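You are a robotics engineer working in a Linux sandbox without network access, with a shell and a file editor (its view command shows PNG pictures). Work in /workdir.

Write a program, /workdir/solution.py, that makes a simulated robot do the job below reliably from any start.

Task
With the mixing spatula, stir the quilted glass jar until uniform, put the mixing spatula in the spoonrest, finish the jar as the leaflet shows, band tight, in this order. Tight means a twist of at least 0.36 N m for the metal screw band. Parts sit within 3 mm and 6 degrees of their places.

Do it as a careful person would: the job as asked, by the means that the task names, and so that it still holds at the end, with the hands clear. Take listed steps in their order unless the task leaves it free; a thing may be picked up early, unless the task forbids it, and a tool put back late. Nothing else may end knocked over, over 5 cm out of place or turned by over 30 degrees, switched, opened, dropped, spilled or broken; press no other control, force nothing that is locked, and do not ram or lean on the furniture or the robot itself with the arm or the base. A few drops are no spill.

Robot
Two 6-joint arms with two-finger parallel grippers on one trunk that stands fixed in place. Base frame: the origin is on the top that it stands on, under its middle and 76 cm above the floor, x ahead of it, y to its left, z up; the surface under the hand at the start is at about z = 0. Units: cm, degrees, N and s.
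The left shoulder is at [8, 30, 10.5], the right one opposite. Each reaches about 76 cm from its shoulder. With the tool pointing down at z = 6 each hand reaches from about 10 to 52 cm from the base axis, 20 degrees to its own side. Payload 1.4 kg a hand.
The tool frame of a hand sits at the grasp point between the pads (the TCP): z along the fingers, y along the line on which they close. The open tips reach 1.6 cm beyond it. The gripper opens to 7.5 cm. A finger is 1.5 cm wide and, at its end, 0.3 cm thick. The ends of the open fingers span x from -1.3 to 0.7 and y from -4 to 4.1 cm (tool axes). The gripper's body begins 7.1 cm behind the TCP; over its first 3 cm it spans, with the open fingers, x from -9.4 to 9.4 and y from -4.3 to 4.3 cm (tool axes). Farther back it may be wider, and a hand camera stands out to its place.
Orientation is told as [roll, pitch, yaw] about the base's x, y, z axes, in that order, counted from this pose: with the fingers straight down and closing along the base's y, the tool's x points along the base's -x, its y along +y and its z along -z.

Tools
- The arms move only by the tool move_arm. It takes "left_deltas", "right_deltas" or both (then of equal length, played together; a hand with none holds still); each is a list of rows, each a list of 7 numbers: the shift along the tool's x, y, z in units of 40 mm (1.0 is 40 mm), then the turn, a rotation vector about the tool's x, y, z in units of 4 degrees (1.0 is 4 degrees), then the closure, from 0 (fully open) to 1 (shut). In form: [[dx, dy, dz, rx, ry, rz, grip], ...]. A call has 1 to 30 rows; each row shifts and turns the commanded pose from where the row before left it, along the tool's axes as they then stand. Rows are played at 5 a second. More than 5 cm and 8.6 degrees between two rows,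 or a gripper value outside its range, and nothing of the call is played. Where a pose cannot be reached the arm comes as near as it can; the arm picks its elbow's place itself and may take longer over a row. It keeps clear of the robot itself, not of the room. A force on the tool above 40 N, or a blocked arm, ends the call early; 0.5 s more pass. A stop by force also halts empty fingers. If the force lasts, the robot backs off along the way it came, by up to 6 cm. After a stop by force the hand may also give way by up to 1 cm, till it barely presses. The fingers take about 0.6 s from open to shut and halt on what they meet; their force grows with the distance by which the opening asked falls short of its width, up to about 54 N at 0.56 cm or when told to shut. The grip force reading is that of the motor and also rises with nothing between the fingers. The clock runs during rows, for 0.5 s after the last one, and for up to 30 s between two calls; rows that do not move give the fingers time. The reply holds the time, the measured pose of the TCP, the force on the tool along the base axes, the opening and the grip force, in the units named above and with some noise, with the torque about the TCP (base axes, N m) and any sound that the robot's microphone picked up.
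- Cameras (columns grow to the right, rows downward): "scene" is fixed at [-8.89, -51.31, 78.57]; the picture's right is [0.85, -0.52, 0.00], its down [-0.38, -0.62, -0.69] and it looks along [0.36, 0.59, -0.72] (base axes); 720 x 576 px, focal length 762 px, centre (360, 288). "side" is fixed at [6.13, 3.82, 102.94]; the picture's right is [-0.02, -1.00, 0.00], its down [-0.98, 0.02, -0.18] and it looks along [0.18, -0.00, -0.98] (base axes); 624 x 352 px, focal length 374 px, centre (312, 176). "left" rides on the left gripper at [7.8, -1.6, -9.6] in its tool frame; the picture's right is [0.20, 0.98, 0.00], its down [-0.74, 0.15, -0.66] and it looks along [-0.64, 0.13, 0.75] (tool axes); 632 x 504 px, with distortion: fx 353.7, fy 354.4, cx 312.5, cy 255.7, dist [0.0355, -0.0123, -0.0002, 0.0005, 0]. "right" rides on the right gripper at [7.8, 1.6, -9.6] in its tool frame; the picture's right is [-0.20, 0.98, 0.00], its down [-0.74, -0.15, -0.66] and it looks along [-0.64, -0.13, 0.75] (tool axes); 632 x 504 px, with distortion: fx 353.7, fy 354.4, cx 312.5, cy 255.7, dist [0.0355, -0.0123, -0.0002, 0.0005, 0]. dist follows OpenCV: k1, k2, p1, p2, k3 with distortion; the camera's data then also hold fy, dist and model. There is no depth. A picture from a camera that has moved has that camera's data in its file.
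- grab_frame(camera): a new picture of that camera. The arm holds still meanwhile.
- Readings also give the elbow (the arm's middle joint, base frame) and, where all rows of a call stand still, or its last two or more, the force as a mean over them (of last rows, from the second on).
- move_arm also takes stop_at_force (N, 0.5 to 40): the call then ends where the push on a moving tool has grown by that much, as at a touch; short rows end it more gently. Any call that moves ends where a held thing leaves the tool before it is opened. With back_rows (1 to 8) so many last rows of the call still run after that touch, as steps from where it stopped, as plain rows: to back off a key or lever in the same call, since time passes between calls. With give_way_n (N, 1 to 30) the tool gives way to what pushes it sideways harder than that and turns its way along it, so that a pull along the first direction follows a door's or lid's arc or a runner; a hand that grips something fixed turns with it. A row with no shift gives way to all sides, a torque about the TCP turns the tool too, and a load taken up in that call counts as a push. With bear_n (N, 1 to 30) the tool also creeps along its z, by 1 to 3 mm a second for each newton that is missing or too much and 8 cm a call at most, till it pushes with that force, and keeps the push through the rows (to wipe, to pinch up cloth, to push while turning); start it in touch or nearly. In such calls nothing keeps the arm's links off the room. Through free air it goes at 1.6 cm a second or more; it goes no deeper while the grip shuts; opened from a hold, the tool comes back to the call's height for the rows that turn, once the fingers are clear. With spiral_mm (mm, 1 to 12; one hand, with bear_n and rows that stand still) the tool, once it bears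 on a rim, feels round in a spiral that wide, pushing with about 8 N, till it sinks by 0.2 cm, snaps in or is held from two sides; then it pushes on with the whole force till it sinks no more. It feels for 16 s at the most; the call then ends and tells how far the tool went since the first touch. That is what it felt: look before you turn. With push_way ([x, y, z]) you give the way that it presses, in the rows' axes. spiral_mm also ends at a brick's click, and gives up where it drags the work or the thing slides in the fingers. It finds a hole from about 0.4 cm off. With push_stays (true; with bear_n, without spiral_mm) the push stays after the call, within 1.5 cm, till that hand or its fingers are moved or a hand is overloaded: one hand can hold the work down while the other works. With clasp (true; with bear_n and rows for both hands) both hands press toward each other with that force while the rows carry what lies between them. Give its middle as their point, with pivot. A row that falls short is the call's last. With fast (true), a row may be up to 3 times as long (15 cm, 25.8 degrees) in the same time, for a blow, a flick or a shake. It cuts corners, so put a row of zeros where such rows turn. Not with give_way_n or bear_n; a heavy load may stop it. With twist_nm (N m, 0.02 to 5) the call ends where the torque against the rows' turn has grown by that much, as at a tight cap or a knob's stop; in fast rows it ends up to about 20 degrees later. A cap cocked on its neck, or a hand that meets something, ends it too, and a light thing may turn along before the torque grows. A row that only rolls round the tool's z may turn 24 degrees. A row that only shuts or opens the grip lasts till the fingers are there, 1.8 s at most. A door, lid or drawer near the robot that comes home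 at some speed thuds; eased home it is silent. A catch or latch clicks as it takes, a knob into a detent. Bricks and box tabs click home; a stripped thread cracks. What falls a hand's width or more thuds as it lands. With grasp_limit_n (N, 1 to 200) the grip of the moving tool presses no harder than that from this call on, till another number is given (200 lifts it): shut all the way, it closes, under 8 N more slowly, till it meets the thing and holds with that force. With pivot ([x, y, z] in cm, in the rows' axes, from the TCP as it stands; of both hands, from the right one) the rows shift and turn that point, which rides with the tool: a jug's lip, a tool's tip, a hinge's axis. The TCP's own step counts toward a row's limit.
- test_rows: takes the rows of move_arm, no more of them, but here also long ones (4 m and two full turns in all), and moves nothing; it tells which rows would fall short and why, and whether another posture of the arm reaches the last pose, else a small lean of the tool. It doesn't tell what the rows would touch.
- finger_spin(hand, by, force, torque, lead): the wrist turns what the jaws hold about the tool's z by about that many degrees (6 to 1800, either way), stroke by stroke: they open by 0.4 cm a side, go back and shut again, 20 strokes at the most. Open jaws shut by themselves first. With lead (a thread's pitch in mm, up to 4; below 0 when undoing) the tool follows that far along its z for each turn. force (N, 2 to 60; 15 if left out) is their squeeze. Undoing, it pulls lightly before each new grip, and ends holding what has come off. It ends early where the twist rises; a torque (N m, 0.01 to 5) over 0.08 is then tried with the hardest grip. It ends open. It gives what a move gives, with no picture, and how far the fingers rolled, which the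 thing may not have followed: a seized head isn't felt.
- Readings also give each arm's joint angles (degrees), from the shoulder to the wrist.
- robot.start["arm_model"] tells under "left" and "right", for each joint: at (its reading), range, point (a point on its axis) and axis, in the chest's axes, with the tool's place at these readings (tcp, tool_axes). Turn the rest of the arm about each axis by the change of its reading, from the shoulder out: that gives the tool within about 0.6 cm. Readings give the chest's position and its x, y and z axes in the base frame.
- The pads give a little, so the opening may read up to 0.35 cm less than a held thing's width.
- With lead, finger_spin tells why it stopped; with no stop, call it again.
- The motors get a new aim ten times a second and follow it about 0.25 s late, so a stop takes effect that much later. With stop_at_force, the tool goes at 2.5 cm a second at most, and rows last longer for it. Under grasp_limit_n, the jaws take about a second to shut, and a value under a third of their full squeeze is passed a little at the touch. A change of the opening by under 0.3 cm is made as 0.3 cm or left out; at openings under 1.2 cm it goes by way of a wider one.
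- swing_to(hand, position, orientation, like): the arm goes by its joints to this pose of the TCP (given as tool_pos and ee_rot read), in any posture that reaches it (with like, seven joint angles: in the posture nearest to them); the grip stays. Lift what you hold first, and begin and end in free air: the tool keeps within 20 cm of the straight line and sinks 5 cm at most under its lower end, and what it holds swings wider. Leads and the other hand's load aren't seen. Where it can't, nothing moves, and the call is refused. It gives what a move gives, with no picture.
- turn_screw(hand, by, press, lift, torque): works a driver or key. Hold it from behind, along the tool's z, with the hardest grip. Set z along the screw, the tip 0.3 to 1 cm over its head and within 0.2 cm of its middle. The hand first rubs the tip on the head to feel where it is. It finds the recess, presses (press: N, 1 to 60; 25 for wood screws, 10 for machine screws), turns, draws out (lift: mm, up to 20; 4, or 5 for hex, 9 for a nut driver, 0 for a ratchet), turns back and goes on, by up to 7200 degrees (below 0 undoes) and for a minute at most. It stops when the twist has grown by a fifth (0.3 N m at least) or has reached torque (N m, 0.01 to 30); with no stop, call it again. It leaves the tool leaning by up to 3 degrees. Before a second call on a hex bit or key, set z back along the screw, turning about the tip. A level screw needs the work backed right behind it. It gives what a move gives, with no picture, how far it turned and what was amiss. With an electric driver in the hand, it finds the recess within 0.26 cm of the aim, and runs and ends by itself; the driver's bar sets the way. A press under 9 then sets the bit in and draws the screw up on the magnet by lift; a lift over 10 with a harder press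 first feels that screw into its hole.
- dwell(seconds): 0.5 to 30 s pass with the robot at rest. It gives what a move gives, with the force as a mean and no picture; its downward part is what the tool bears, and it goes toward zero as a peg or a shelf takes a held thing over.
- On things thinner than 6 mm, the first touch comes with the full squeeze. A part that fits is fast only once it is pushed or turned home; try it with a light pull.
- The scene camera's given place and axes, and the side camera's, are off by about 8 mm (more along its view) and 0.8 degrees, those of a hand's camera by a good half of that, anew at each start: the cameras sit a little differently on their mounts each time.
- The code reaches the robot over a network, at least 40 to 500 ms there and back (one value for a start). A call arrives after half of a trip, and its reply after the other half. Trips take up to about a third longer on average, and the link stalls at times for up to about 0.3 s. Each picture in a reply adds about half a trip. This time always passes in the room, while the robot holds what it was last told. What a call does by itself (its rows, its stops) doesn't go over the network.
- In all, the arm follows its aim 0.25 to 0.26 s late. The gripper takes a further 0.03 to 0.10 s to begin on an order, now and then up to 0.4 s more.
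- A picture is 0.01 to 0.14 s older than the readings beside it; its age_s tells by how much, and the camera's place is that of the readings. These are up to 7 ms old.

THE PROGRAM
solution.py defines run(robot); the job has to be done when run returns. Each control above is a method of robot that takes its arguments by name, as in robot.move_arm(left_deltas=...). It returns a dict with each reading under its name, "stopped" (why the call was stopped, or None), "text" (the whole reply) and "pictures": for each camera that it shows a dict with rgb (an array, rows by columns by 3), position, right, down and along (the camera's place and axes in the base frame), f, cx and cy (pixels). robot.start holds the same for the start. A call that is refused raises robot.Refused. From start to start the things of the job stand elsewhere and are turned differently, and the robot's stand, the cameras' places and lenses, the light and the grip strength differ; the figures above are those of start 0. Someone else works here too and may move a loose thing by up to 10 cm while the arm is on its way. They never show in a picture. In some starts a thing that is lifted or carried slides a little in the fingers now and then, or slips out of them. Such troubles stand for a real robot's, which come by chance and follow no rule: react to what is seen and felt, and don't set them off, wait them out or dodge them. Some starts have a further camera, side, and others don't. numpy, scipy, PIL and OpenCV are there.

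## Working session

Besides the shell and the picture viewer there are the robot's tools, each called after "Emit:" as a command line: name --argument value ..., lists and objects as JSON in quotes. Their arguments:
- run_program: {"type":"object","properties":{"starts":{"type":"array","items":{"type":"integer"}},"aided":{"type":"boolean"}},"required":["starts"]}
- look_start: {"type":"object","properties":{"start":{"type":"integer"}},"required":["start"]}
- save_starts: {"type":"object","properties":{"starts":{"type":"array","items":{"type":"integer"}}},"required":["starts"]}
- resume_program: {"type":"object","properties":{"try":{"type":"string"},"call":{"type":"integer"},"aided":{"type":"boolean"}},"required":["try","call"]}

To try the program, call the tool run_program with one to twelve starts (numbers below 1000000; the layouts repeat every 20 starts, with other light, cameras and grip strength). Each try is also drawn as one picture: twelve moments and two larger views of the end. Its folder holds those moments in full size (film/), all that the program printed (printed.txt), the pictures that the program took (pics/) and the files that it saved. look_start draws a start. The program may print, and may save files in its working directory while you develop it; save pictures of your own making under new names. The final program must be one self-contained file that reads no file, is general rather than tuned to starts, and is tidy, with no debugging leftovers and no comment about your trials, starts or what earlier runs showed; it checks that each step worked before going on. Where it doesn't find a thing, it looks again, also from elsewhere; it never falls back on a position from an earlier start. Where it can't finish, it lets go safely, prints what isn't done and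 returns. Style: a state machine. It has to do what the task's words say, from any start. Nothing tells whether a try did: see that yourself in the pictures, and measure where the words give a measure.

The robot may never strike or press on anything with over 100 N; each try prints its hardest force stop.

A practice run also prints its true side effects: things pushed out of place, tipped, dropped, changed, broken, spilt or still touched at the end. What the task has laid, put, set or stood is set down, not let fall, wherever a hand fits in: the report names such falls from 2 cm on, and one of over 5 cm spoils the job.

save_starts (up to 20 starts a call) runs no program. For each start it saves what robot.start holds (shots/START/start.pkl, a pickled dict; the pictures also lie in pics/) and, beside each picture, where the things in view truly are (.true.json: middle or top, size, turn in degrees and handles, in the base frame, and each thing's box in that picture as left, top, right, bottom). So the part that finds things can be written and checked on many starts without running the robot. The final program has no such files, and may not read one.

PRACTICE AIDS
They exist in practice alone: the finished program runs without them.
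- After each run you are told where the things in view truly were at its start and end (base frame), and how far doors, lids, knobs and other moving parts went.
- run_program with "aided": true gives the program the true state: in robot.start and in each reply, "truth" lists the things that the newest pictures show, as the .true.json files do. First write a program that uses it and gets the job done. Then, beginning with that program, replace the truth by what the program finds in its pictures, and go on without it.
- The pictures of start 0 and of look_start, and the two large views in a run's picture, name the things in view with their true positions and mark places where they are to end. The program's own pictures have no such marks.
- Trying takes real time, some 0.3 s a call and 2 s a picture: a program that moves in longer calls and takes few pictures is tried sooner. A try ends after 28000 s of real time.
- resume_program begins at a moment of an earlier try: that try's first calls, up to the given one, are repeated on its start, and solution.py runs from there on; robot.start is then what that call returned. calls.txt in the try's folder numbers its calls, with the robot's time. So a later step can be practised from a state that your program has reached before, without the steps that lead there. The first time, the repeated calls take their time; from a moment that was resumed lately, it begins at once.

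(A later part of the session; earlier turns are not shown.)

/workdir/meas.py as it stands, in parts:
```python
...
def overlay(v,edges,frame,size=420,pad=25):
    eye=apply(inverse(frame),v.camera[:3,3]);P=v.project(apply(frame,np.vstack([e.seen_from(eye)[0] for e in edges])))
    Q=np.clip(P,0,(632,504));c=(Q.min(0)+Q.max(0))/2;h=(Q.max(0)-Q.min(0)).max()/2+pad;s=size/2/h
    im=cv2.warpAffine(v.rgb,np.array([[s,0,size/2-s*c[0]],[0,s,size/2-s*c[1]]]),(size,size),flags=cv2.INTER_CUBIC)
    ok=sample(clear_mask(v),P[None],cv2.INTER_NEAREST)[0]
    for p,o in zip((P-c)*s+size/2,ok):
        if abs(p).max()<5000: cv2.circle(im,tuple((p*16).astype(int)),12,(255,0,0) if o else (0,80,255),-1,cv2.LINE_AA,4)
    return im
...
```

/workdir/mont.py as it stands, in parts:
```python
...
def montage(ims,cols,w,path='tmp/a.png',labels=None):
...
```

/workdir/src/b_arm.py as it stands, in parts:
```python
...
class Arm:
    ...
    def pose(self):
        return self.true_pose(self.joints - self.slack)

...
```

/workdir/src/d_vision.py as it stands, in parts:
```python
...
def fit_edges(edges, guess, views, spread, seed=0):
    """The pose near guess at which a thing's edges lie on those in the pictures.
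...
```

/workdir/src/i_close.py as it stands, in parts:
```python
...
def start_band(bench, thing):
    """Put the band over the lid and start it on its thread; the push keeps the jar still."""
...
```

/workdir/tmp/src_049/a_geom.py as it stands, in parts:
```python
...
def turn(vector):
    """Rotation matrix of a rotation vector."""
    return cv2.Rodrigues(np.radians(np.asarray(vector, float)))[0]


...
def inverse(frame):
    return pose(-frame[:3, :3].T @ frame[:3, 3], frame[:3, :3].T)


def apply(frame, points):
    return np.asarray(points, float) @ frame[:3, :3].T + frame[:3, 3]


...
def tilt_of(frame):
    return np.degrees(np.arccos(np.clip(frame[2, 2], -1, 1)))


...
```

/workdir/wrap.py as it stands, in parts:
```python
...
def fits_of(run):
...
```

```bash
cd /workdir && for s in 12 17 18 19 5 14; do echo "## $s"; grep -v '^#\|find' runs/056_start$s/log.txt | sed -n '/== lay the lid/,/== take the label/p' | grep -v '== take\|land\|shut.* [67]\.\|band  .*T \[28' | cut -c1-112 | sed 's/call.*//; s/  */ /g' ; done
```

```text
## 12
== lay the lid on 
 fit 31 lid _held ['l123'] [33.08 13.45 13.19] y2 t2 q0.90 d0.14 T [34.3, 11.4, 13.2] 1
 fit 32 jar ['l123'] [30.14 6.89 -0.3 ] y0 t0 q0.75 d0.21 T [31.1, 5.1, 5.1] 
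 ~ 133 lid [30.8 5. 10.2] y-10 t0
 fit 33 lid ['l135'] [30. 6.8 10.21] y1 t0 q0.78 d0.27 T [30.8, 5.0, 10.2] 
== centre the lid 
 fit 34 lid ['l138'] [30.02 6.87 10.21] y0 t0 q0.84 d0.12 T [30.8, 5.0, 10.2] 
 fit 35 lid ['l148'] [29.96 6.79 10.22] y0 t0 q0.67 d0.10 T [30.8, 5.2, 10.2] 
== start the band 
 fit 38 band _held ['l171'] [28.96 13.65 12.87] y41 t1 q0.83 d0.21 T [30.3, 12.0, 13.7] 
 fit 39 lid ['l171'] [30.09 6.94 10.3 ] y0 t0 q0.77 d0.22 T [31.0, 5.1, 10.2] 
 ~ 174 jar [31.2 5.4 5.1] y-88 t0
 ~ 174 lid [31.1 5.4 10.2] y-6 t0
 hook 175 0.86
 ~ 177 jar [30.9 5.1 5.1] y-98 t1
 ~ 177 lid [30.8 5.2 10.3] y-15 t1
 ~ 180 lid [31. 5. 10.2] y-16 t0
 ~ 180 band [30.9 5.1 10.1] y-48 t0
 fit 40 band ['l182'] [30.15 6.85 9.06] y0 t0 q0.68 d0.30 T [30.9, 5.1, 10.1] 
== tighten the band 
 fit 41 band ['r186'] [30.11 7.06 8.95] y0 t0 q0.68 d0.27 T [30.9, 5.1, 10.1] 
 fit 42 band ['l190'] [30.01 7.13 9.23] y0 t0 q0.66 d0.46 T [31.0, 5.1, 10.1] 
 ~ 194 band [31. 5.1 10.1] y-61 t0
 ~ 195 band [30.9 5.2 10. ] y-74 t0
 ~ 196 band [31. 5.2 10. ] y-87 t0
 ~ 197 band [31. 5.2 10. ] y-100 t0
 ~ 198 band [31. 5.2 10. ] y-112 t0
 twist_band 200 0.08
 ~ 204 band [31. 5.2 9.9] y-125 t0
 ~ 205 lid [30.8 5.3 10.2] y-15 t0
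 ~ 205 band [30.9 5.3 9.9] y-138 t0
 ~ 206 band [30.9 5.3 9.9] y-151 t0
 ~ 207 band [30.9 5.3 9.9] y-164 t0
 ~ 208 band [30.9 5.3 9.9] y-176 t0
 twist_band 210 0.07
 ~ 214 band [30.9 5.3 9.8] y171 t0
 ~ 215 band [30.9 5.3 9.8] y158 t0
 ~ 216 band [30.9 5.3 9.8] y145 t0
 ~ 217 band [30.9 5.3 9.8] y132 t0
 ~ 218 band [30.9 5.3 9.7] y119 t0
 twist_band 220 0.06
 ~ 224 band [31. 5.4 9.7] y107 t1
 ~ 226 jar [31. 5.4 5.1] y-100 t1
 ~ 226 band [31. 5.5 9.8] y100 t1
 ~ 227 lid [31.1 5.4 10.3] y-17 t1
 ~ 228 band [31.3 5.4 9.8] y93 t2
 twist_band 231 0.58
 ~ 232 band [31.1 5.2 9.7] y91 t0
== square the jar 
 ~ 236 jar [31.2 5.2 5.1] y-101 t0
 turned_by 238 (np.float64(-9.0), True)
 ~ 239 jar [31. 5.1 5.1] y-92 t0
 ~ 239 lid [31. 5.1 10.2] y-7 t0
 ~ 239 band [31. 5.1 9.7] y98 t0
## 17
== lay the lid on 
 fit 34 lid _held ['l137'] [33.67 12.13 12.86] y-0 t1 q0.88 d0.06 T [33.6, 11.8, 13.2] 1
 fit 35 jar ['l137'] [30.98 5.46 -0.14] y0 t0 q0.74 d0.23 T [31.1, 5.1, 5.1] 
 ~ 145 lid [30.9 5.1 10.2] y-105 t0
 fit 36 lid ['l147'] [30.9 5.43 9.97] y0 t0 q0.73 d0.21 T [30.9, 5.1, 10.2] 
== centre the lid 
 fit 37 lid ['l150'] [30.94 5.43 9.98] y0 t0 q0.72 d0.13 T [30.9, 5.1, 10.2] 
 fit 38 lid ['l159'] [30.96 5.48 10. ] y0 t0 q0.61 d0.11 T [30.9, 5.2, 10.2] 
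== start the band 
 fit 41 band _held ['l181'] [30.12 12.26 12.96] y41 t1 q0.82 d0.21 T [30.2, 12.0, 14.0] 1
 fit 42 lid ['l181'] [30.98 5.47 10.07] y0 t0 q0.73 d0.04 T [31.1, 5.2, 10.2] 
 hook 185 0.85
 ~ 187 jar [31. 5. 5.1] y-94 t1
 ~ 187 lid [30.9 5. 10.3] y-110 t1
 ~ 190 band [31. 5. 10.1] y-140 t0
 ~ 191 lid [31.2 5. 10.2] y-111 t0
 fit 43 band ['l192'] [30.98 5.26 9.03] y0 t0 q0.70 d0.39 T [31.1, 5.0, 10.1] 
== tighten the band 
 fit 44 band ['r196'] [31.07 5.2 8.98] y0 t0 q0.74 d0.30 T [31.1, 5.0, 10.1] 
 fit 45 band ['l200'] [31.83 4.95 8.58] y0 t0 q0.60 d0.81 T [31.2, 5.0, 10.1] 
 ~ 204 band [31.1 5.1 10.1] y-154 t0
 ~ 205 band [31.1 5.2 10. ] y-168 t1
 ~ 206 band [31.1 5.2 10. ] y180 t1
 ~ 207 band [31.1 5.2 10. ] y166 t1
 ~ 208 jar [31.2 5.2 5.1] y-96 t1
 ~ 208 band [31.2 5.3 10. ] y153 t1
 ~ 210 band [31.2 5.2 9.9] y139 t1
 twist_band 210 0.05
 ~ 211 band [31.2 5.1 10. ] y156 t0
 ~ 214 band [31.1 5.2 9.9] y142 t0
 ~ 215 band [31.1 5.2 9.9] y129 t0
 ~ 216 band [31.2 5.2 9.9] y116 t1
 ~ 217 band [31.2 5.2 9.9] y103 t1
 ~ 218 band [31.3 5.3 9.9] y90 t1
 ~ 220 band [31.3 5.3 9.8] y78 t1
 twist_band 220 0.09
 ~ 221 band [31.3 5.2 9.9] y93 t0
 ~ 222 band [31.3 5.2 9.9] y89 t0
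 ~ 224 band [31.2 5.2 9.8] y76 t1
 ~ 225 band [31.2 5.2 9.8] y63 t1
 ~ 226 band [31.2 5.2 9.8] y50 t1
 ~ 227 band [31.3 5.2 9.8] y37 t1
 ~ 228 jar [31.4 5.4 5.1] y-96 t1
 ~ 228 lid [31.4 5.2 10.3] y-112 t1
 ~ 228 band [31.4 5.3 9.8] y24 t1
 twist_band 230 0.23
 ~ 235 band [31.5 5.2 9.8] y18 t2
 ~ 236 band [31.5 5.2 9.8] y14 t1
 ~ 237 band [31.6 5.3 9.8] y10 t2
 twist_band 239 0.62
 ~ 240 lid [31.2 5.3 10.2] y-120 t0
 ~ 240 band [31.3 5.3 9.7] y12 t0
== square the jar 
 ~ 244 jar [31.8 5.2 5.1] y-108 t0
 ~ 244 lid [31.8 5.1 10.2] y-133 t0
 ~ 244 band [31.8 5.2 9.7] y-1 t0
 turned_by 246 (np.float64(-7.0), True)
 ~ 247 jar [31.8 5. 5.1] y-102 t0
 ~ 247 lid [31.8 5. 10.2] y-126 t0
 ~ 247 band [31.7 5. 9.7] y6 t1
 ~ 249 jar [31.2 5.3 5.1] y-88 t0
 ~ 249 lid [31.2 5.3 10.2] y-112 t0
 ~ 249 band [31.2 5.3 9.7] y19 t0
## 18
== lay the lid on 
 fit 31 lid _held ['l121'] [34.53 10.63 12.67] y-0 t2 q0.87 d0.05 T [33.7, 11.4, 13.1] 1
 fit 32 jar ['l121'] [31.53 4.23 -0.73] y0 t0 q0.67 d0.52 T [31.1, 5.1, 5.1] 
 ~ 128 lid [31.1 4.8 10.2] y-93 t0
 fit 33 lid ['l130'] [31.68 4.08 9.85] y-1 t0 q0.79 d0.35 T [31.1, 4.8, 10.2] 
== centre the lid 
 fit 34 lid ['l133'] [31.72 4.07 9.82] y0 t0 q0.77 d0.35 T [31.1, 4.8, 10.2] 
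 ~ 137 spatula [41.7 -7.6 0.7] y91 t2
 fit 35 lid ['l144'] [31.6 4.19 10.09] y0 t0 q0.63 d0.17 T [31.0, 5.0, 10.2] 
 ~ 160 spatula [41.8 -7.9 0.8] y93 t3
== start the band 
 ~ 164 spoonrest [41.6 -7.2 0.5] y-91 t0
 fit 38 band _held ['l165'] [30.95 11.2 12.83] y40 t0 q0.85 d0.22 T [30.3, 11.9, 14.0] 
 fit 39 lid ['l165'] [31.5 4.24 10.09] y0 t0 q0.82 d0.11 T [31.1, 5.0, 10.2] 
 ~ 166 spoonrest [41.6 -7.2 0.7] y-91 t0
 hook 169 0.91
 ~ 172 jar [31. 4.8 5.1] y-94 t1
 ~ 174 band [31. 4.9 10.1] y-140 t0
 ~ 175 spatula [41.9 -8.2 0.8] y93 t2
 fit 40 band ['l176'] [31.66 3.87 8.67] y0 t0 q0.64 d0.40 T [31.1, 4.8, 10.1] 
== tighten the band 
 fit 41 band ['r180'] [31.56 4.12 8.89] y0 t0 q0.75 d0.34 T [31.1, 4.8, 10.1] 
 fit 42 band ['l184'] [31.85 3.95 8.79] y0 t0 q0.61 d0.35 T [31.0, 4.8, 10.1] 
 ~ 186 band [31. 4.8 10.1] y-135 t0
 ~ 188 band [30.9 4.9 10.1] y-147 t1
 ~ 189 band [30.9 4.9 10.1] y-161 t1
 ~ 190 band [30.9 5. 10. ] y-173 t1
 ~ 191 band [31. 5. 10.] y174 t1
 ~ 192 band [31. 4.9 10. ] y161 t1
 twist_band 194 0.06
 ~ 195 band [31. 4.9 10. ] y168 t1
 ~ 198 jar [30.8 5. 5.1] y-94 t1
 ~ 198 band [30.9 5. 10. ] y155 t1
 ~ 199 lid [30.8 5. 10.3] y-94 t1
 ~ 199 band [30.8 5. 10. ] y142 t1
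 ~ 200 band [30.8 5. 9.9] y129 t1
 ~ 201 band [30.9 5. 9.9] y116 t1
 ~ 202 band [30.9 5. 9.9] y103 t1
 ~ 204 band [30.9 5. 9.9] y99 t1
 twist_band 204 0.06
 ~ 205 band [30.8 5. 9.9] y112 t1
 ~ 207 spoonrest [41.6 -6.9 0.4] y-91 t0
 ~ 207 spoonrest [41.6 -6.9 0.6] y-91 t0
 ~ 208 band [30.7 5.1 10. ] y102 t1
 ~ 209 band [30.8 5.1 9.9] y89 t1
 ~ 210 band [30.8 5.1 9.9] y76 t1
 ~ 211 band [30.8 5.1 9.8] y63 t1
 ~ 212 band [30.9 5.1 9.8] y51 t1
 ~ 214 band [30.9 5.1 9.8] y44 t1
 twist_band 214 0.07
 ~ 215 band [30.9 5.1 9.8] y62 t1
 ~ 218 band [30.7 5.2 9.8] y50 t1
 ~ 219 band [30.7 5.2 9.8] y36 t1
 ~ 220 jar [30.7 5.3 5.1] y-94 t1
 ~ 220 band [30.9 5.2 9.8] y24 t1
 ~ 221 band [30.9 5.3 9.8] y20 t2
 ~ 222 lid [31. 5.3 10.3] y-95 t2
 ~ 223 band [31.1 5.4 9.8] y13 t2
 ~ 224 jar [31. 5.4 5.1] y-95 t2
 ~ 224 band [31.1 5.4 9.8] y9 t2
 ~ 225 band [31.2 5.4 9.8] y5 t2
 ~ 226 lid [31.4 5.5 10.3] y-97 t3
 ~ 226 band [31.5 5.5 9.8] y3 t3
 ~ 227 lid [31.2 5.3 10.3] y-96 t1
 ~ 227 band [31.1 5.3 9.7] y5 t1
!! tighten the band 228 the left arm stopped: out of reach
== tighten the band 
 fit 43 band ['r238'] [31.58 4.52 8.51] y0 t0 q0.75 d0.65 T [31.0, 5.4, 9.7] 
 ~ 241 spatula [42. -7.9 0.7] y94 t0
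 fit 44 band ['l242'] [31.85 4.67 8.43] y0 t0 q0.64 d0.40 T [31.1, 5.5, 9.7] 
 ~ 246 jar [31.8 6.2 5.3] y-100 t3
 ~ 246 lid [32. 6.4 10.5] y-100 t3
 ~ 246 band [31.9 6.4 9.9] y-1 t3
 ~ 247 jar [31.4 5.9 5.1] y-98 t2
 ~ 247 lid [31.3 6.1 10.3] y-98 t2
 ~ 247 band [31.3 6.1 9.8] y2 t2
 twist_band 248 1.14
== square the jar 
 ~ 252 spoonrest [41.6 -6.6 0.5] y-92 t0
 ~ 252 spoonrest [41.6 -6.6 0.7] y-92 t1
 ~ 253 lid [31.4 5.9 10.2] y-102 t0
 ~ 254 band [31.5 5.8 9.7] y-1 t0
 turned_by 255 (np.float64(2.0), True)
 ~ 256 jar [31.3 5.9 5.1] y-103 t0
 ~ 258 jar [31. 6.2 5.1] y-94 t0
 ~ 258 lid [31. 6.2 10.2] y-94 t0
 ~ 258 band [31. 6.2 9.7] y6 t0
## 19
== lay the lid on 
 fit 31 lid _held ['l120'] [33.2 11.31 12.75] y-1 t1 q0.89 d0.07 T [34.0, 11.4, 12.9] 1
 fit 32 jar ['l120'] [30.03 4.97 -0.44] y0 t0 q0.68 d0.09 T [31.1, 5.1, 5.1] 
 ~ 126 lid [30.9 5.1 10.2] y-88 t0
 fit 33 lid ['l128'] [29.98 4.99 10.05] y-1 t0 q0.78 d0.20 T [30.9, 5.1, 10.2] 
== centre the lid 
 fit 34 lid ['l131'] [30.06 5.01 10.09] y0 t0 q0.80 d0.19 T [30.9, 5.1, 10.2] 
 ~ 137 lid [30.9 4.8 10.2] y-88 t0
 fit 35 lid ['l140'] [29.92 4.78 10.24] y0 t0 q0.62 d0.43 T [30.9, 4.9, 10.2] 
== start the band 
 fit 38 band _held ['l163'] [29.34 11.73 12.45] y39 t1 q0.78 d0.11 T [30.2, 11.9, 13.3] 1
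 fit 39 lid ['l163'] [30.06 4.7 10.23] y0 t0 q0.74 d0.37 T [31.0, 4.9, 10.2] 
 ~ 166 lid [31.1 5. 10.2] y-86 t0
 hook 167 0.81
 ~ 169 jar [31.2 4.8 5.1] y-94 t1
 ~ 172 lid [31.3 4.8 10.2] y-89 t0
 ~ 172 band [31.2 4.8 10.1] y-122 t0
 fit 40 band ['l174'] [30.42 4.42 8.52] y0 t0 q0.62 d0.46 T [31.3, 4.8, 10.1] 
== tighten the band 
 fit 41 band ['r178'] [30.26 4.64 8.72] y0 t0 q0.68 d0.35 T [31.3, 4.8, 10.1] 
 fit 42 band ['l182'] [30.74 4.42 8.93] y0 t0 q0.68 d0.69 T [31.3, 4.8, 10.1] 
 ~ 186 band [31.2 4.9 10. ] y-135 t0
 ~ 187 band [31.2 4.9 10. ] y-147 t0
 ~ 188 band [31.2 4.9 10. ] y-161 t0
 ~ 189 band [31.3 4.9 10. ] y-174 t0
 ~ 190 band [31.3 4.9 10. ] y173 t0
 ~ 192 band [31.3 4.9 9.9] y165 t0
 twist_band 192 0.03
 ~ 193 band [31.3 4.8 10. ] y173 t0
 ~ 196 band [31.3 4.8 9.9] y160 t0
 ~ 197 band [31.2 4.9 9.9] y147 t0
 ~ 198 band [31.2 4.9 9.9] y134 t0
 ~ 199 band [31.3 4.9 9.9] y121 t0
 ~ 200 band [31.3 4.9 9.9] y108 t0
 ~ 202 band [31.2 4.9 9.8] y104 t0
 twist_band 202 0.07
 ~ 203 band [31.2 4.8 9.9] y120 t0
 ~ 206 band [31.1 4.9 9.9] y107 t0
 ~ 207 band [31.1 4.9 9.8] y93 t0
 ~ 208 band [31.1 4.9 9.8] y80 t0
 ~ 209 band [31.2 5. 9.8] y68 t0
 ~ 210 band [31.2 4.9 9.8] y54 t1
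 twist_band 212 0.04
 ~ 213 band [31.2 4.9 9.8] y62 t0
 ~ 216 band [31.2 4.9 9.8] y48 t1
 ~ 217 band [31.3 5. 9.8] y36 t1
 ~ 219 jar [31.5 5.1 5.1] y-97 t1
 ~ 219 lid [31.7 5. 10.3] y-91 t1
 ~ 219 band [31.6 5.1 9.8] y29 t1
 ~ 221 band [31.4 4.9 9.7] y27 t1
 twist_band 222 0.55
 ~ 223 lid [31.4 5.1 10.2] y-84 t0
== square the jar 
 ~ 227 jar [31.7 5. 5.1] y-103 t0
 ~ 227 lid [31.8 4.9 10.2] y-92 t0
 ~ 227 band [31.7 5. 9.7] y19 t0
 turned_by 229 (np.float64(-0.0), True)
 ~ 232 jar [31.3 5.3 5.1] y-91 t0
 ~ 232 lid [31.3 5.2 10.2] y-79 t0
 ~ 232 band [31.3 5.3 9.7] y32 t0
## 5
== lay the lid on 
 fit 39 lid _held ['l174'] [33.11 12.28 13.17] y-0 t1 q0.85 d0.06 T [34.3, 11.7, 13.2] 1
 fit 40 jar ['l174'] [30.07 5.54 -0.34] y0 t0 q0.67 d0.39 T [31.1, 5.1, 5.1] 
 ~ 180 lid [31. 4.8 10.2] y-78 t0
 fit 41 lid ['l182'] [29.91 5.21 10.36] y-0 t0 q0.71 d0.55 T [31.0, 4.8, 10.2] 
== centre the lid 
 fit 42 lid ['l185'] [29.95 5.21 10.41] y0 t0 q0.71 d0.39 T [31.0, 4.8, 10.2] 
 ~ 191 lid [31. 5.1 10.2] y-78 t0
 fit 43 lid ['l194'] [29.97 5.39 10.26] y0 t0 q0.65 d0.19 T [31.0, 5.1, 10.2] 
== start the band 
 fit 46 band _held ['l217'] [29.28 12.47 12.72] y39 t1 q0.69 d0.14 T [30.7, 12.1, 13.7] 
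 fit 47 lid ['l217'] [29.81 5.56 10.29] y0 t0 q0.83 d0.24 T [31.1, 5.1, 10.2] 
 hook 221 0.9
 ~ 222 jar [31.2 5.4 5.1] y-90 t1
 ~ 223 jar [30.8 5.1 5.1] y-106 t0
 ~ 223 lid [30.8 5. 10.2] y-94 t0
 ~ 226 band [30.8 5. 10.1] y-51 t0
 fit 48 band ['l228'] [29.83 5.37 9.11] y0 t0 q0.67 d0.32 T [30.8, 5.0, 10.1] 
== tighten the band 
 fit 49 band ['r232'] [29.77 5.69 9.14] y0 t0 q0.73 d0.44 T [30.8, 5.0, 10.1] 
 fit 50 band ['l236'] [30.09 5.51 8.95] y0 t0 q0.62 d0.38 T [30.8, 5.0, 10.1] 
 ~ 240 band [30.7 5.1 10.1] y-64 t0
 ~ 241 lid [30.6 5.2 10.2] y-96 t0
 ~ 241 band [30.7 5.2 10.1] y-78 t0
 ~ 242 band [30.8 5.2 10. ] y-91 t1
 ~ 243 band [30.8 5.2 10. ] y-104 t1
 ~ 244 lid [30.9 5.3 10.3] y-97 t1
 ~ 244 band [30.9 5.3 10. ] y-117 t1
 ~ 246 band [30.9 5.3 10. ] y-126 t0
 twist_band 246 0.08
 ~ 247 band [30.9 5.2 10. ] y-117 t0
 ~ 248 band [30.9 5.2 10. ] y-122 t0
 ~ 250 band [30.8 5.3 9.9] y-135 t0
 ~ 251 band [30.7 5.3 9.9] y-149 t0
 ~ 252 band [30.8 5.3 9.9] y-162 t1
 ~ 253 band [30.8 5.3 9.9] y-175 t1
 ~ 254 band [30.9 5.3 9.9] y172 t1
 ~ 256 band [30.8 5.3 9.8] y162 t0
 twist_band 256 0.07
 ~ 257 band [30.7 5.2 9.9] y174 t0
 ~ 260 lid [30.6 5.2 10.2] y-96 t0
 ~ 260 band [30.7 5.3 9.8] y160 t0
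 ~ 261 jar [30.6 5.3 5.1] y-107 t0
 ~ 261 band [30.6 5.4 9.8] y147 t0
 ~ 262 band [30.7 5.4 9.8] y134 t1
 ~ 263 band [30.7 5.4 9.8] y121 t1
 ~ 264 lid [30.8 5.4 10.3] y-97 t1
 ~ 264 band [30.8 5.4 9.8] y108 t1
 twist_band 266 0.12
 ~ 267 band [30.7 5.3 9.8] y118 t0
 ~ 269 lid [30.6 5.2 10.2] y-96 t0
 ~ 270 band [30.6 5.3 9.7] y104 t0
 ~ 271 lid [30.8 5.5 10.3] y-97 t1
 ~ 271 band [30.8 5.5 9.8] y92 t1
 ~ 272 band [30.9 5.5 9.8] y88 t2
 ~ 273 jar [30.9 5.4 5.1] y-109 t2
 ~ 273 band [31. 5.5 9.8] y84 t2
 ~ 275 lid [31.2 5.7 10.3] y-100 t3
 ~ 275 band [31.2 5.7 9.8] y78 t3
 ~ 276 lid [30.8 5.5 10.3] y-98 t1
 ~ 276 band [30.9 5.5 9.7] y80 t1
 twist_band 277 0.83
 ~ 278 lid [30.9 5.2 10.2] y-100 t0
== square the jar 
 ~ 282 band [31. 5.2 9.7] y77 t0
 turned_by 284 (np.float64(-0.0), True)
 ~ 285 jar [31.1 5.2 5.1] y-112 t0
 ~ 287 jar [30.7 5.5 5.1] y-102 t0
 ~ 287 lid [30.6 5.5 10.2] y-93 t0
 ~ 287 band [30.7 5.5 9.7] y87 t0
## 14
== lay the lid on 
 fit 37 lid _held ['l174'] [33.73 11.82 13.07] y0 t1 q0.89 d0.05 T [34.2, 11.4, 13.1] 1
 fit 38 jar ['l174'] [30.67 5.37 -0.45] y0 t0 q0.75 d0.15 T [31.1, 5.1, 5.1] 
 ~ 184 lid [31.1 4.8 10.2] y-101 t0
 fit 39 lid ['l186'] [30.76 5.23 10.2 ] y0 t0 q0.79 d0.39 T [31.1, 4.8, 10.2] 
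== centre the lid 
 fit 40 lid ['l189'] [30.77 5.24 10.18] y0 t0 q0.79 d0.25 T [31.1, 4.8, 10.2] 
 fit 41 lid ['l199'] [30.75 5.32 10.13] y0 t0 q0.68 d0.16 T [31.0, 5.0, 10.2] 
== start the band 
 fit 44 band _held ['l224'] [29.99 12.26 12.69] y40 t1 q0.76 d0.16 T [30.5, 11.9, 13.5] 
 fit 45 lid ['l224'] [30.63 5.39 10.37] y0 t0 q0.78 d0.41 T [31.1, 5.0, 10.2] 
 hook 228 0.89
 ~ 231 jar [31.2 4.9 5.1] y-94 t1
 ~ 231 lid [31.1 4.9 10.3] y-105 t1
 ~ 233 band [31.2 4.9 10.1] y-120 t0
 fit 46 band ['l235'] [30.77 5.02 8.62] y0 t0 q0.64 d0.39 T [31.2, 4.9, 10.1] 
== tighten the band 
 fit 47 band ['r239'] [30.91 5.36 8.94] y0 t0 q0.74 d0.50 T [31.2, 4.9, 10.1] 
 fit 48 band ['l243'] [31.02 5.33 9.09] y0 t0 q0.65 d0.50 T [31.2, 4.9, 10.1] 
 ~ 247 band [31.2 4.9 10. ] y-132 t0
 ~ 248 band [31.2 4.9 10. ] y-145 t0
 ~ 249 band [31.2 4.9 10. ] y-158 t0
 ~ 250 band [31.2 4.9 10. ] y-172 t0
 ~ 251 band [31.2 4.9 10. ] y175 t0
 twist_band 253 0.06
 ~ 257 band [31.1 5. 9.9] y161 t0
 ~ 258 band [31.1 5. 9.9] y148 t0
 ~ 259 band [31.1 5. 9.9] y135 t0
 ~ 260 band [31.1 5.1 9.9] y122 t0
 ~ 261 band [31.1 5.1 9.9] y109 t1
 twist_band 263 0.05
 ~ 267 band [31.2 5. 9.8] y97 t0
 ~ 268 band [31.2 5.1 9.8] y84 t1
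 ~ 269 band [31.1 5.1 9.8] y71 t1
 ~ 270 band [31.1 5.1 9.8] y58 t0
 ~ 271 band [31.2 5.1 9.8] y45 t1
 twist_band 273 0.25
 ~ 278 jar [31.2 5.2 5.1] y-95 t1
 ~ 278 lid [31.2 5.2 10.3] y-107 t1
 ~ 278 band [31.3 5.2 9.7] y39 t1
 ~ 279 band [31.3 5.2 9.7] y35 t1
 twist_band 282 0.57
== square the jar 
 ~ 288 band [31.2 5. 9.7] y31 t1
 turned_by 289 (np.float64(1.0), True)
```

```bash
cd /workdir
for s in 12 17 18 19 5 14; do echo "## $s"; grep -v '^#\|find' runs/056_start$s/log.txt | sed -n '/== take the label/,/!!\|== smooth/p' | sed '/!!/q' | grep -v '== \|land\|fit.*band' | cut -c1-112 | sed 's/call.*//; s/  */ /g; s/array//g' ; done; grep -A3 '^228' runs/056_start18/calls.txt | cut -c1-400 | head -5
```

```text
## 12
 fit 43 label ['l249'] [40.41 32.96 3.9 ] y4 t0 q0.91 d0.22 T [43.4, 30.4, 3.9] 
 ~ 250 label [43.4 30.4 4.2] y-90 t0
 one_sided 251 0.01
 ~ 252 label [43.4 30.4 4.9] y-86 t35
 feel 253 (([-0.04, -0.01, -0.95]), ([-0.65, 0.34, 26.8 ]))
 ~ 254 label [43. 30.3 13.6] y-85 t44
 fit 47 label abel ['r263'] [29.52 6.76 12.56] y-1 t24 q0.21 d0.48 T [30.5, 5.2, 13.3] 43
!! stick the label on 263 the label is not in the hand
## 17
 fit 46 label ['l257'] [43.03 30.72 3.4 ] y0 t0 q0.88 d0.11 T [43.4, 30.4, 3.9] 
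 ~ 258 label [43.4 30.4 4.3] y-90 t0
 one_sided 259 0.03
 ~ 260 label [43.3 30.5 4.5] y-86 t31
 ~ 261 label [43.2 30.5 4.6] y-85 t39
 feel 261 (([ 0.38, -0.43, -1.02]), ([ 0.4 , 0.71, 26.32]))
 ~ 262 label [43. 30.2 13.3] y-83 t49
 fit 50 label abel ['r271'] [29.48 5.37 12.68] y0 t14 q0.32 d1.45 T [30.6, 5.3, 13.6] 48
!! stick the label on 271 the label is not in the hand
## 18
 fit 45 label ['l266'] [44.44 29.18 3.3 ] y-2 t0 q0.88 d0.04 T [43.4, 30.4, 3.9] 
 ~ 267 label [43.4 30.4 4.2] y-90 t0
 ~ 268 label [43.7 30.4 4.3] y-91 t0
 ~ 268 scoop [46.9 23.9 4.5] y-96 t3
 one_sided 268 0.0
 ~ 270 label [43.4 30.5 4.6] y-85 t39
 feel 270 (([ 0.29, -0.16, -1.4 ]), ([-0.02, 0.18, 25.85]))
 ~ 271 label [43.4 30.4 13.6] y-84 t50
 ~ 278 spatula [42.1 -7.6 0.8] y93 t1
 fit 49 label abel ['r280'] [31.07 5.09 12.57] y-1 t26 q0.25 d0.32 T [30.6, 6.1, 13.6] 49
!! stick the label on 280 the label is not in the hand
## 19
 fit 43 label ['l240'] [42.53 30.24 3.62] y-1 t0 q0.87 d0.18 T [43.4, 30.4, 3.9] 
 ~ 241 label [43.4 30.4 4.2] y-90 t0
 one_sided 242 0.03
 ~ 243 label [43.4 30.3 4.9] y-87 t34
 feel 244 (([-0.01, -0.16, -0.94]), ([-0.14, 0.2 , 25.7 ]))
 ~ 245 label [43. 30.4 13. ] y-87 t43
 fit 47 label abel ['r254'] [29.8 4.77 12.31] y0 t15 q0.29 d0.44 T [30.9, 4.9, 13.2] 43
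!! stick the label on 254 the label is not in the hand
## 5
 fit 51 label ['l295'] [41.09 31.13 3.84] y1 t0 q0.82 d0.36 T [43.4, 30.4, 3.9] 
 ~ 296 label [43.4 30.4 4.2] y-90 t0
 ~ 297 label [43.4 30.4 4.2] y-90 t11
 one_sided 297 0.03
 ~ 298 label [43.5 30.2 4.9] y-91 t15
 feel 299 (([ 0.21, -0.35, -0.67]), ([ 0.55, 0.67, 26.28]))
 ~ 300 label [43.3 30.2 13.1] y-90 t17
 fit 55 label abel ['r309'] [29.71 5.95 12.49] y-1 t12 q0.74 d0.48 T [30.3, 5.6, 13.1] 16
 fit 58 label abel ['r313'] [29.88 5.88 11.39] y1 t24 q0.82 d0.05 T [30.9, 5.4, 11.8] 25
 ~ 316 label [30.7 5.4 10.8] y-91 t0
 one_sided 319 1.57
 ~ 322 label [30.7 5.3 10.4] y-96 t0
## 14
 fit 49 label ['l300'] [42.4 31.02 3.73] y1 t0 q0.89 d0.19 T [43.4, 30.4, 3.9] 
 ~ 302 label [43.5 30.4 4.3] y-90 t0
 one_sided 302 0.03
 ~ 303 label [43.6 30.4 5. ] y-87 t5
 ~ 304 label [43.5 30.5 5. ] y-85 t34
 feel 304 (([ 0.23, -0.36, -0.7 ]), ([ 0.54, 0.95, 26.39]))
 ~ 305 label [43.2 30.3 13.5] y-84 t43
 fit 53 label abel ['r314'] [30. 5.34 12.4 ] y0 t14 q0.39 d0.65 T [30.8, 5.1, 13.0] 43
!! stick the label on 314 the label is not in the hand
228 406.4 s grab_frame
229 408.4 s move_arm
230 409.2 s swing_to
231 410.3 s move_arm
```

```bash
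cd /workdir && python - <<'E'
from wrap import *
ims=[]
for s in (12,17,18,19,5,14):
    fits,V=fits_of(f'056_start{s}')
    f=[f for f in fits if f['by']=='stick_label'][0]
    v=V[f['views'][0]]
    ims+=[overlay(v,f['edges'],f['guess'],330),overlay(v,f['edges'],f['F'],330)]
montage(ims,4,330)
E
```

```text
(no output)
```

View /workdir/tmp/a.png

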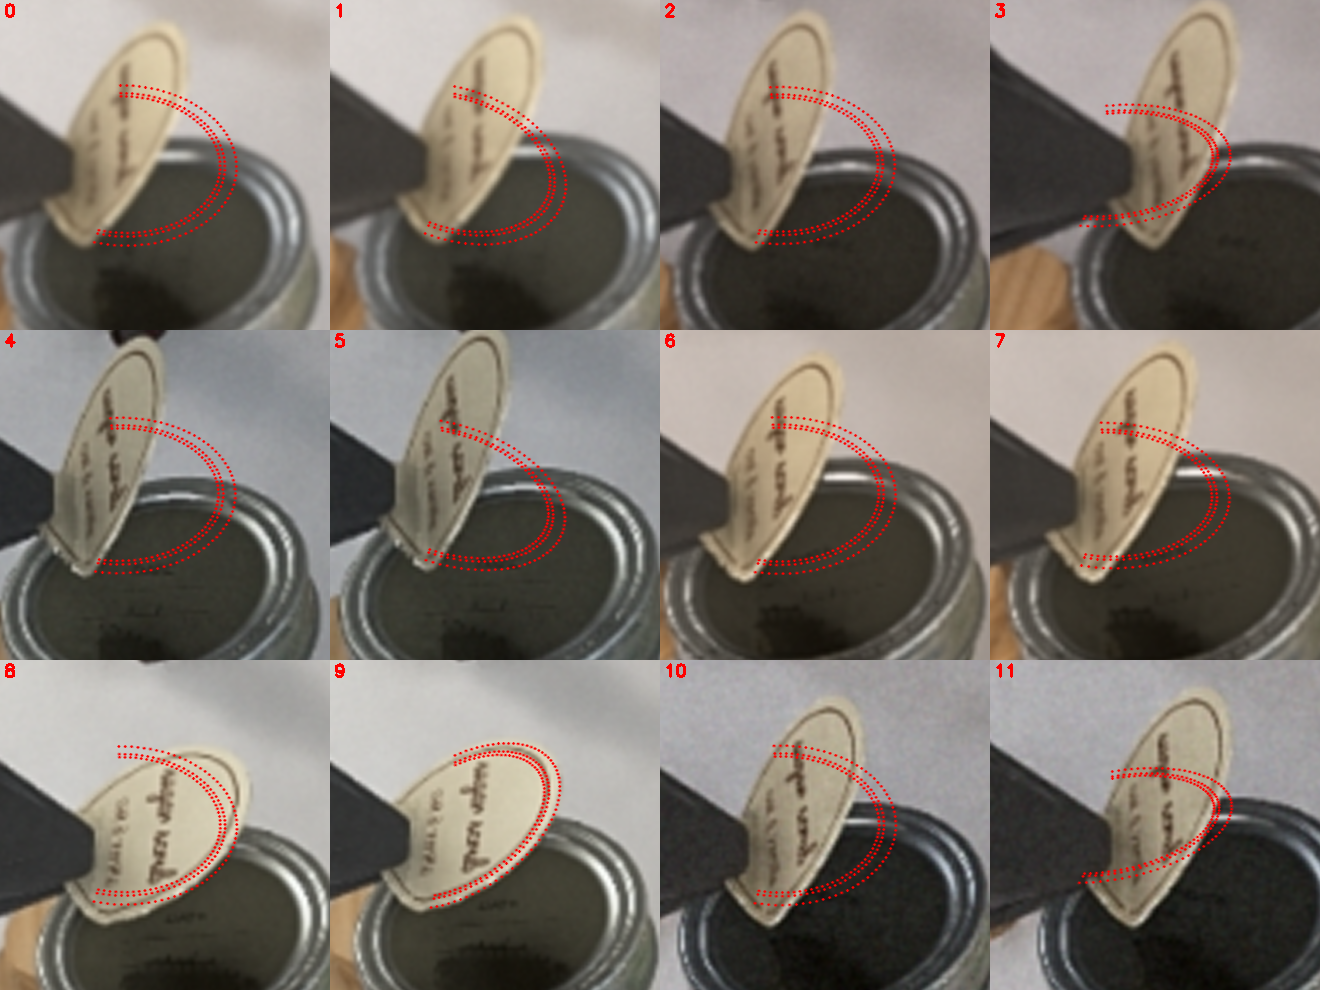

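```bash
cd /workdir && python - <<'E'
from wrap import *
ims=[]
for s in (17,19,5):
    fits,V=fits_of(f'056_start{s}')
    f=[f for f in fits if f['by']=='stick_label'][0]
    n=f['views'][0];v=V[n]
    best=(0,)
    for roll in (-40,-20,0,20,40):
        for pitch in (-50,-30,-10,10,30,50):
            G=f['guess']@pose((-1.3,-.8,0),turn(roll*X)@turn(pitch*Y))@pose((1.3,.8,0))
            F,q=fit_edges(f['edges'],G,[v],(.25,.2,.2,8,8,0))
            if q>best[0]: best=(q,roll,pitch,F)
    F=best[3];print(s,best[:3],F[:3,3],F[:3,2],tilt_of(F),f['truth'])
    ims+=[overlay(v,f['edges'],F,430),overlay(V[n-1],f['edges'],F,430)]
montage(ims[::2]+ims[1::2],3,430)
E
```

```text
17 (np.float64(0.761487036558348), -20, 10) [30.86  5.53 12.4 ] [0.11 0.62 0.78] 38.76100902393468 {'name': 'round scrub label', 'centre': [30.6, 5.3, 13.6], 'size': [4.8, 4.8, 0.0], 'yaw': -83.0, 'tilt': 48, 'foot_top_z': [11.8, 15.4]}
19 (np.float64(0.7137460875871446), -40, 30) [29.37  3.76 10.93] [0.52 0.64 0.56] 55.838870419687154 {'name': 'round scrub label', 'centre': [30.9, 4.9, 13.2], 'size': [4.8, 4.8, 0.0], 'yaw': -86.0, 'tilt': 43, 'foot_top_z': [11.6, 14.9]}
5 (np.float64(0.7588800750648614), 20, -10) [29.77  5.82 12.58] [-0.24 -0.01  0.97] 13.87090855611838 {'name': 'round scrub label', 'centre': [30.3, 5.6, 13.1], 'size': [4.8, 4.8, 0.0], 'yaw': -92.0, 'tilt': 16, 'foot_top_z': [12.3, 13.9]}
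```

View /workdir/tmp/a.png

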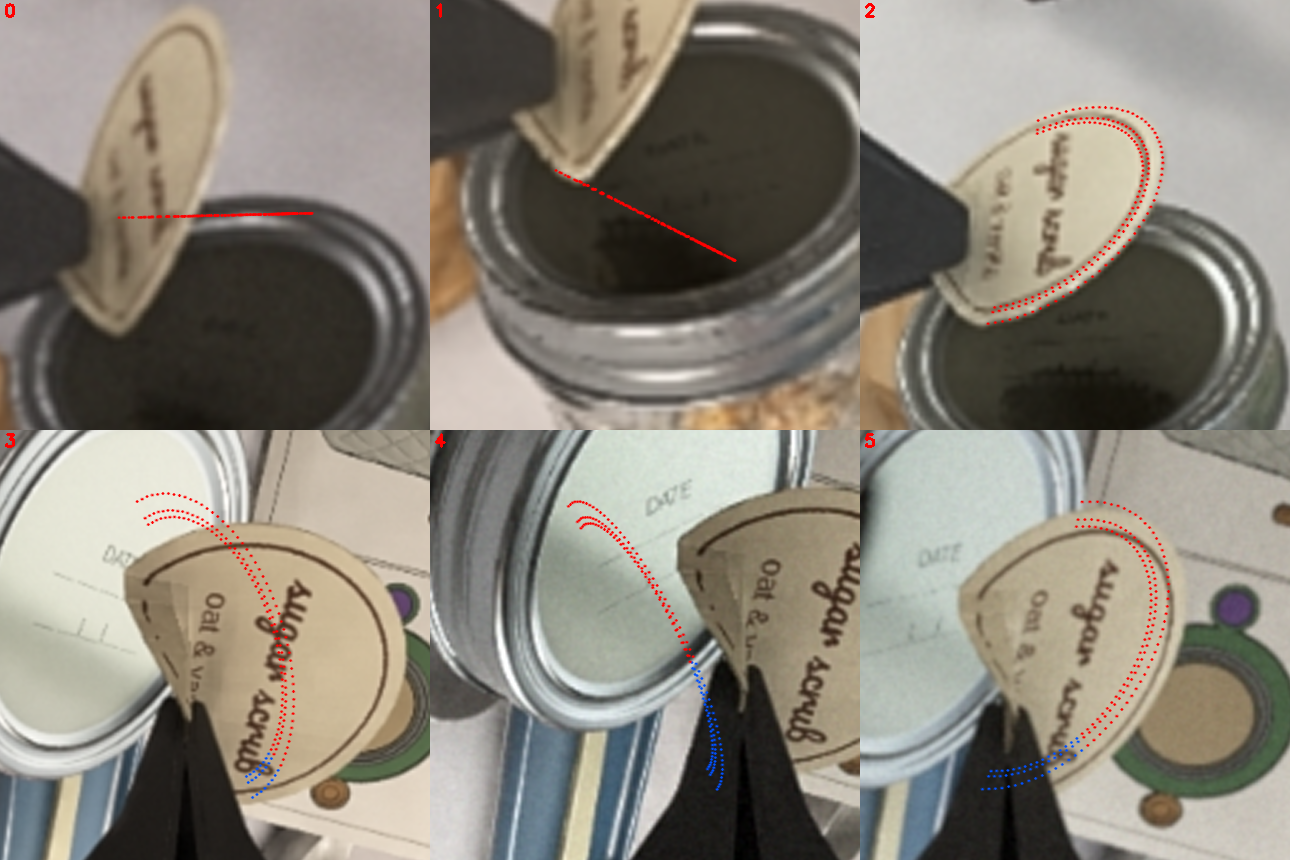

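```bash
cd /workdir && cat > tmp/lab.py <<'E'
import sys; sys.path.insert(0,'/workdir')
from wrap import *
for s in (12,17,18,19,5,14):
    fits,V=fits_of(f'056_start{s}')
    k=[k for k,f in enumerate(fits) if f['by']=='stick_label'][0];f=fits[k];b=fits[k-1]
    n=f['views'][0];R,L=V[n],V[n-1]
    off=np.array(b['truth']['centre'])-.8*Z-b['F'][:3,3]
    T=np.array(f['truth']['centre'])-off
    tip=apply(L.tool,TIP);aside=-apply(inverse(f['guess']),tip)[1]
    print(s,'T-tip',(T-tip).round(2),'t',f['truth']['tilt'],'aside %.2f'%aside,'bandq %.2f %.2f'%(fits[k-2]['q'],b['q']),(fits[k-2]['F'][:3,3]-b['F'][:3,3]).round(2))
    for name,vs in (('R',[R]),('L',[L]),('LR',[L,R])):
        res=[]
        for bend in (-10,5,20,35,50):
            G=pose(apply(L.tool,TIP+.3*Z),turn(-bend*Y))@pose((.8,aside,0))
            res.append(fit_edges(f['edges'],G,vs,(.2,.1,.12,4,7,0)))
        F,q=max(res,key=lambda r:r[1]);print('    ',name,(F[:3,3]-T).round(2),'t%.0f q%.2f'%(tilt_of(F),q),F[:3,2].round(2))
E
python tmp/lab.py
```

```text
12 T-tip [1.   0.71 0.17] t 43 aside 0.72 bandq 0.62 0.63 [-0.04  0.31 -0.1 ]
     R [ 0.16 -0.06 -0.04] t42 q0.53 [-0.65 -0.14  0.75]
     L [-0.24  0.05  0.24] t40 q0.90 [-0.64 -0.09  0.77]
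     LR [ 0.03 -0.07  0.14] t39 q0.66 [-0.62 -0.06  0.78]
17 T-tip [0.99 0.67 0.17] t 48 aside 0.68 bandq 0.76 0.66 [-0.09  0.2   0.03]
     R [ 0.07 -0.02  0.04] t44 q0.59 [-0.67 -0.15  0.73]
     L [-0.21  0.11  0.23] t45 q0.89 [-0.7  -0.11  0.71]
     LR [ 0.21 -0.04  0.03] t47 q0.69 [-0.72 -0.11  0.68]
18 T-tip [0.91 0.73 0.2 ] t 49 aside 0.70 bandq 0.73 0.64 [ 0.04  0.2  -0.24]
     R [0.05 0.01 0.02] t45 q0.69 [-0.7  -0.14  0.7 ]
     L [-0.1   0.14  0.08] t45 q0.91 [-0.7  -0.12  0.71]
     LR [ 0.08  0.09 -0.02] t48 q0.76 [-0.73 -0.12  0.67]
19 T-tip [1.06 0.59 0.08] t 43 aside 0.72 bandq 0.69 0.68 [-0.18  0.03 -0.01]
     R [0.01 0.01 0.08] t42 q0.63 [-0.66 -0.11  0.74]
     L [-0.32  0.15  0.28] t41 q0.92 [-0.65 -0.07  0.76]
     LR [ 0.02 -0.    0.16] t40 q0.74 [-0.64 -0.04  0.76]
5 T-tip [ 1.61  0.61 -0.6 ] t 16 aside 0.76 bandq 0.74 0.58 [-0.48  0.33  0.38]
     R [ 0.   -0.06 -0.05] t11 q0.72 [-0.2  -0.01  0.98]
     L [-0.67  0.16  0.65] t15 q0.84 [-0.26 -0.01  0.97]
     LR [-0.65  0.16  0.66] t15 q0.45 [-0.25 -0.01  0.97]
14 T-tip [ 1.36  0.68 -0.32] t 43 aside 0.76 bandq 0.74 0.63 [-0.22  0.22  0.29]
     R [ 0.02 -0.14  0.2 ] t37 q0.72 [-0.58 -0.14  0.8 ]
     L [-0.59  0.17  0.67] t40 q0.90 [-0.63 -0.1   0.77]
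     LR [ 0.22 -0.15  0.32] t42 q0.70 [-0.66 -0.06  0.75]
```

```bash
cd /workdir && python - <<'E'
from wrap import *
ims=[]
for s,k in ((5,54),(14,52),(18,48),(17,45),(19,42),(19,40)):
    fits,V=fits_of(f'056_start{s}');f=fits[k]
    ims+=[overlay(V[f['views'][0]],f['edges'],f['F'],430)]
montage(ims,3,430)
E
```

```text
(no output)
```

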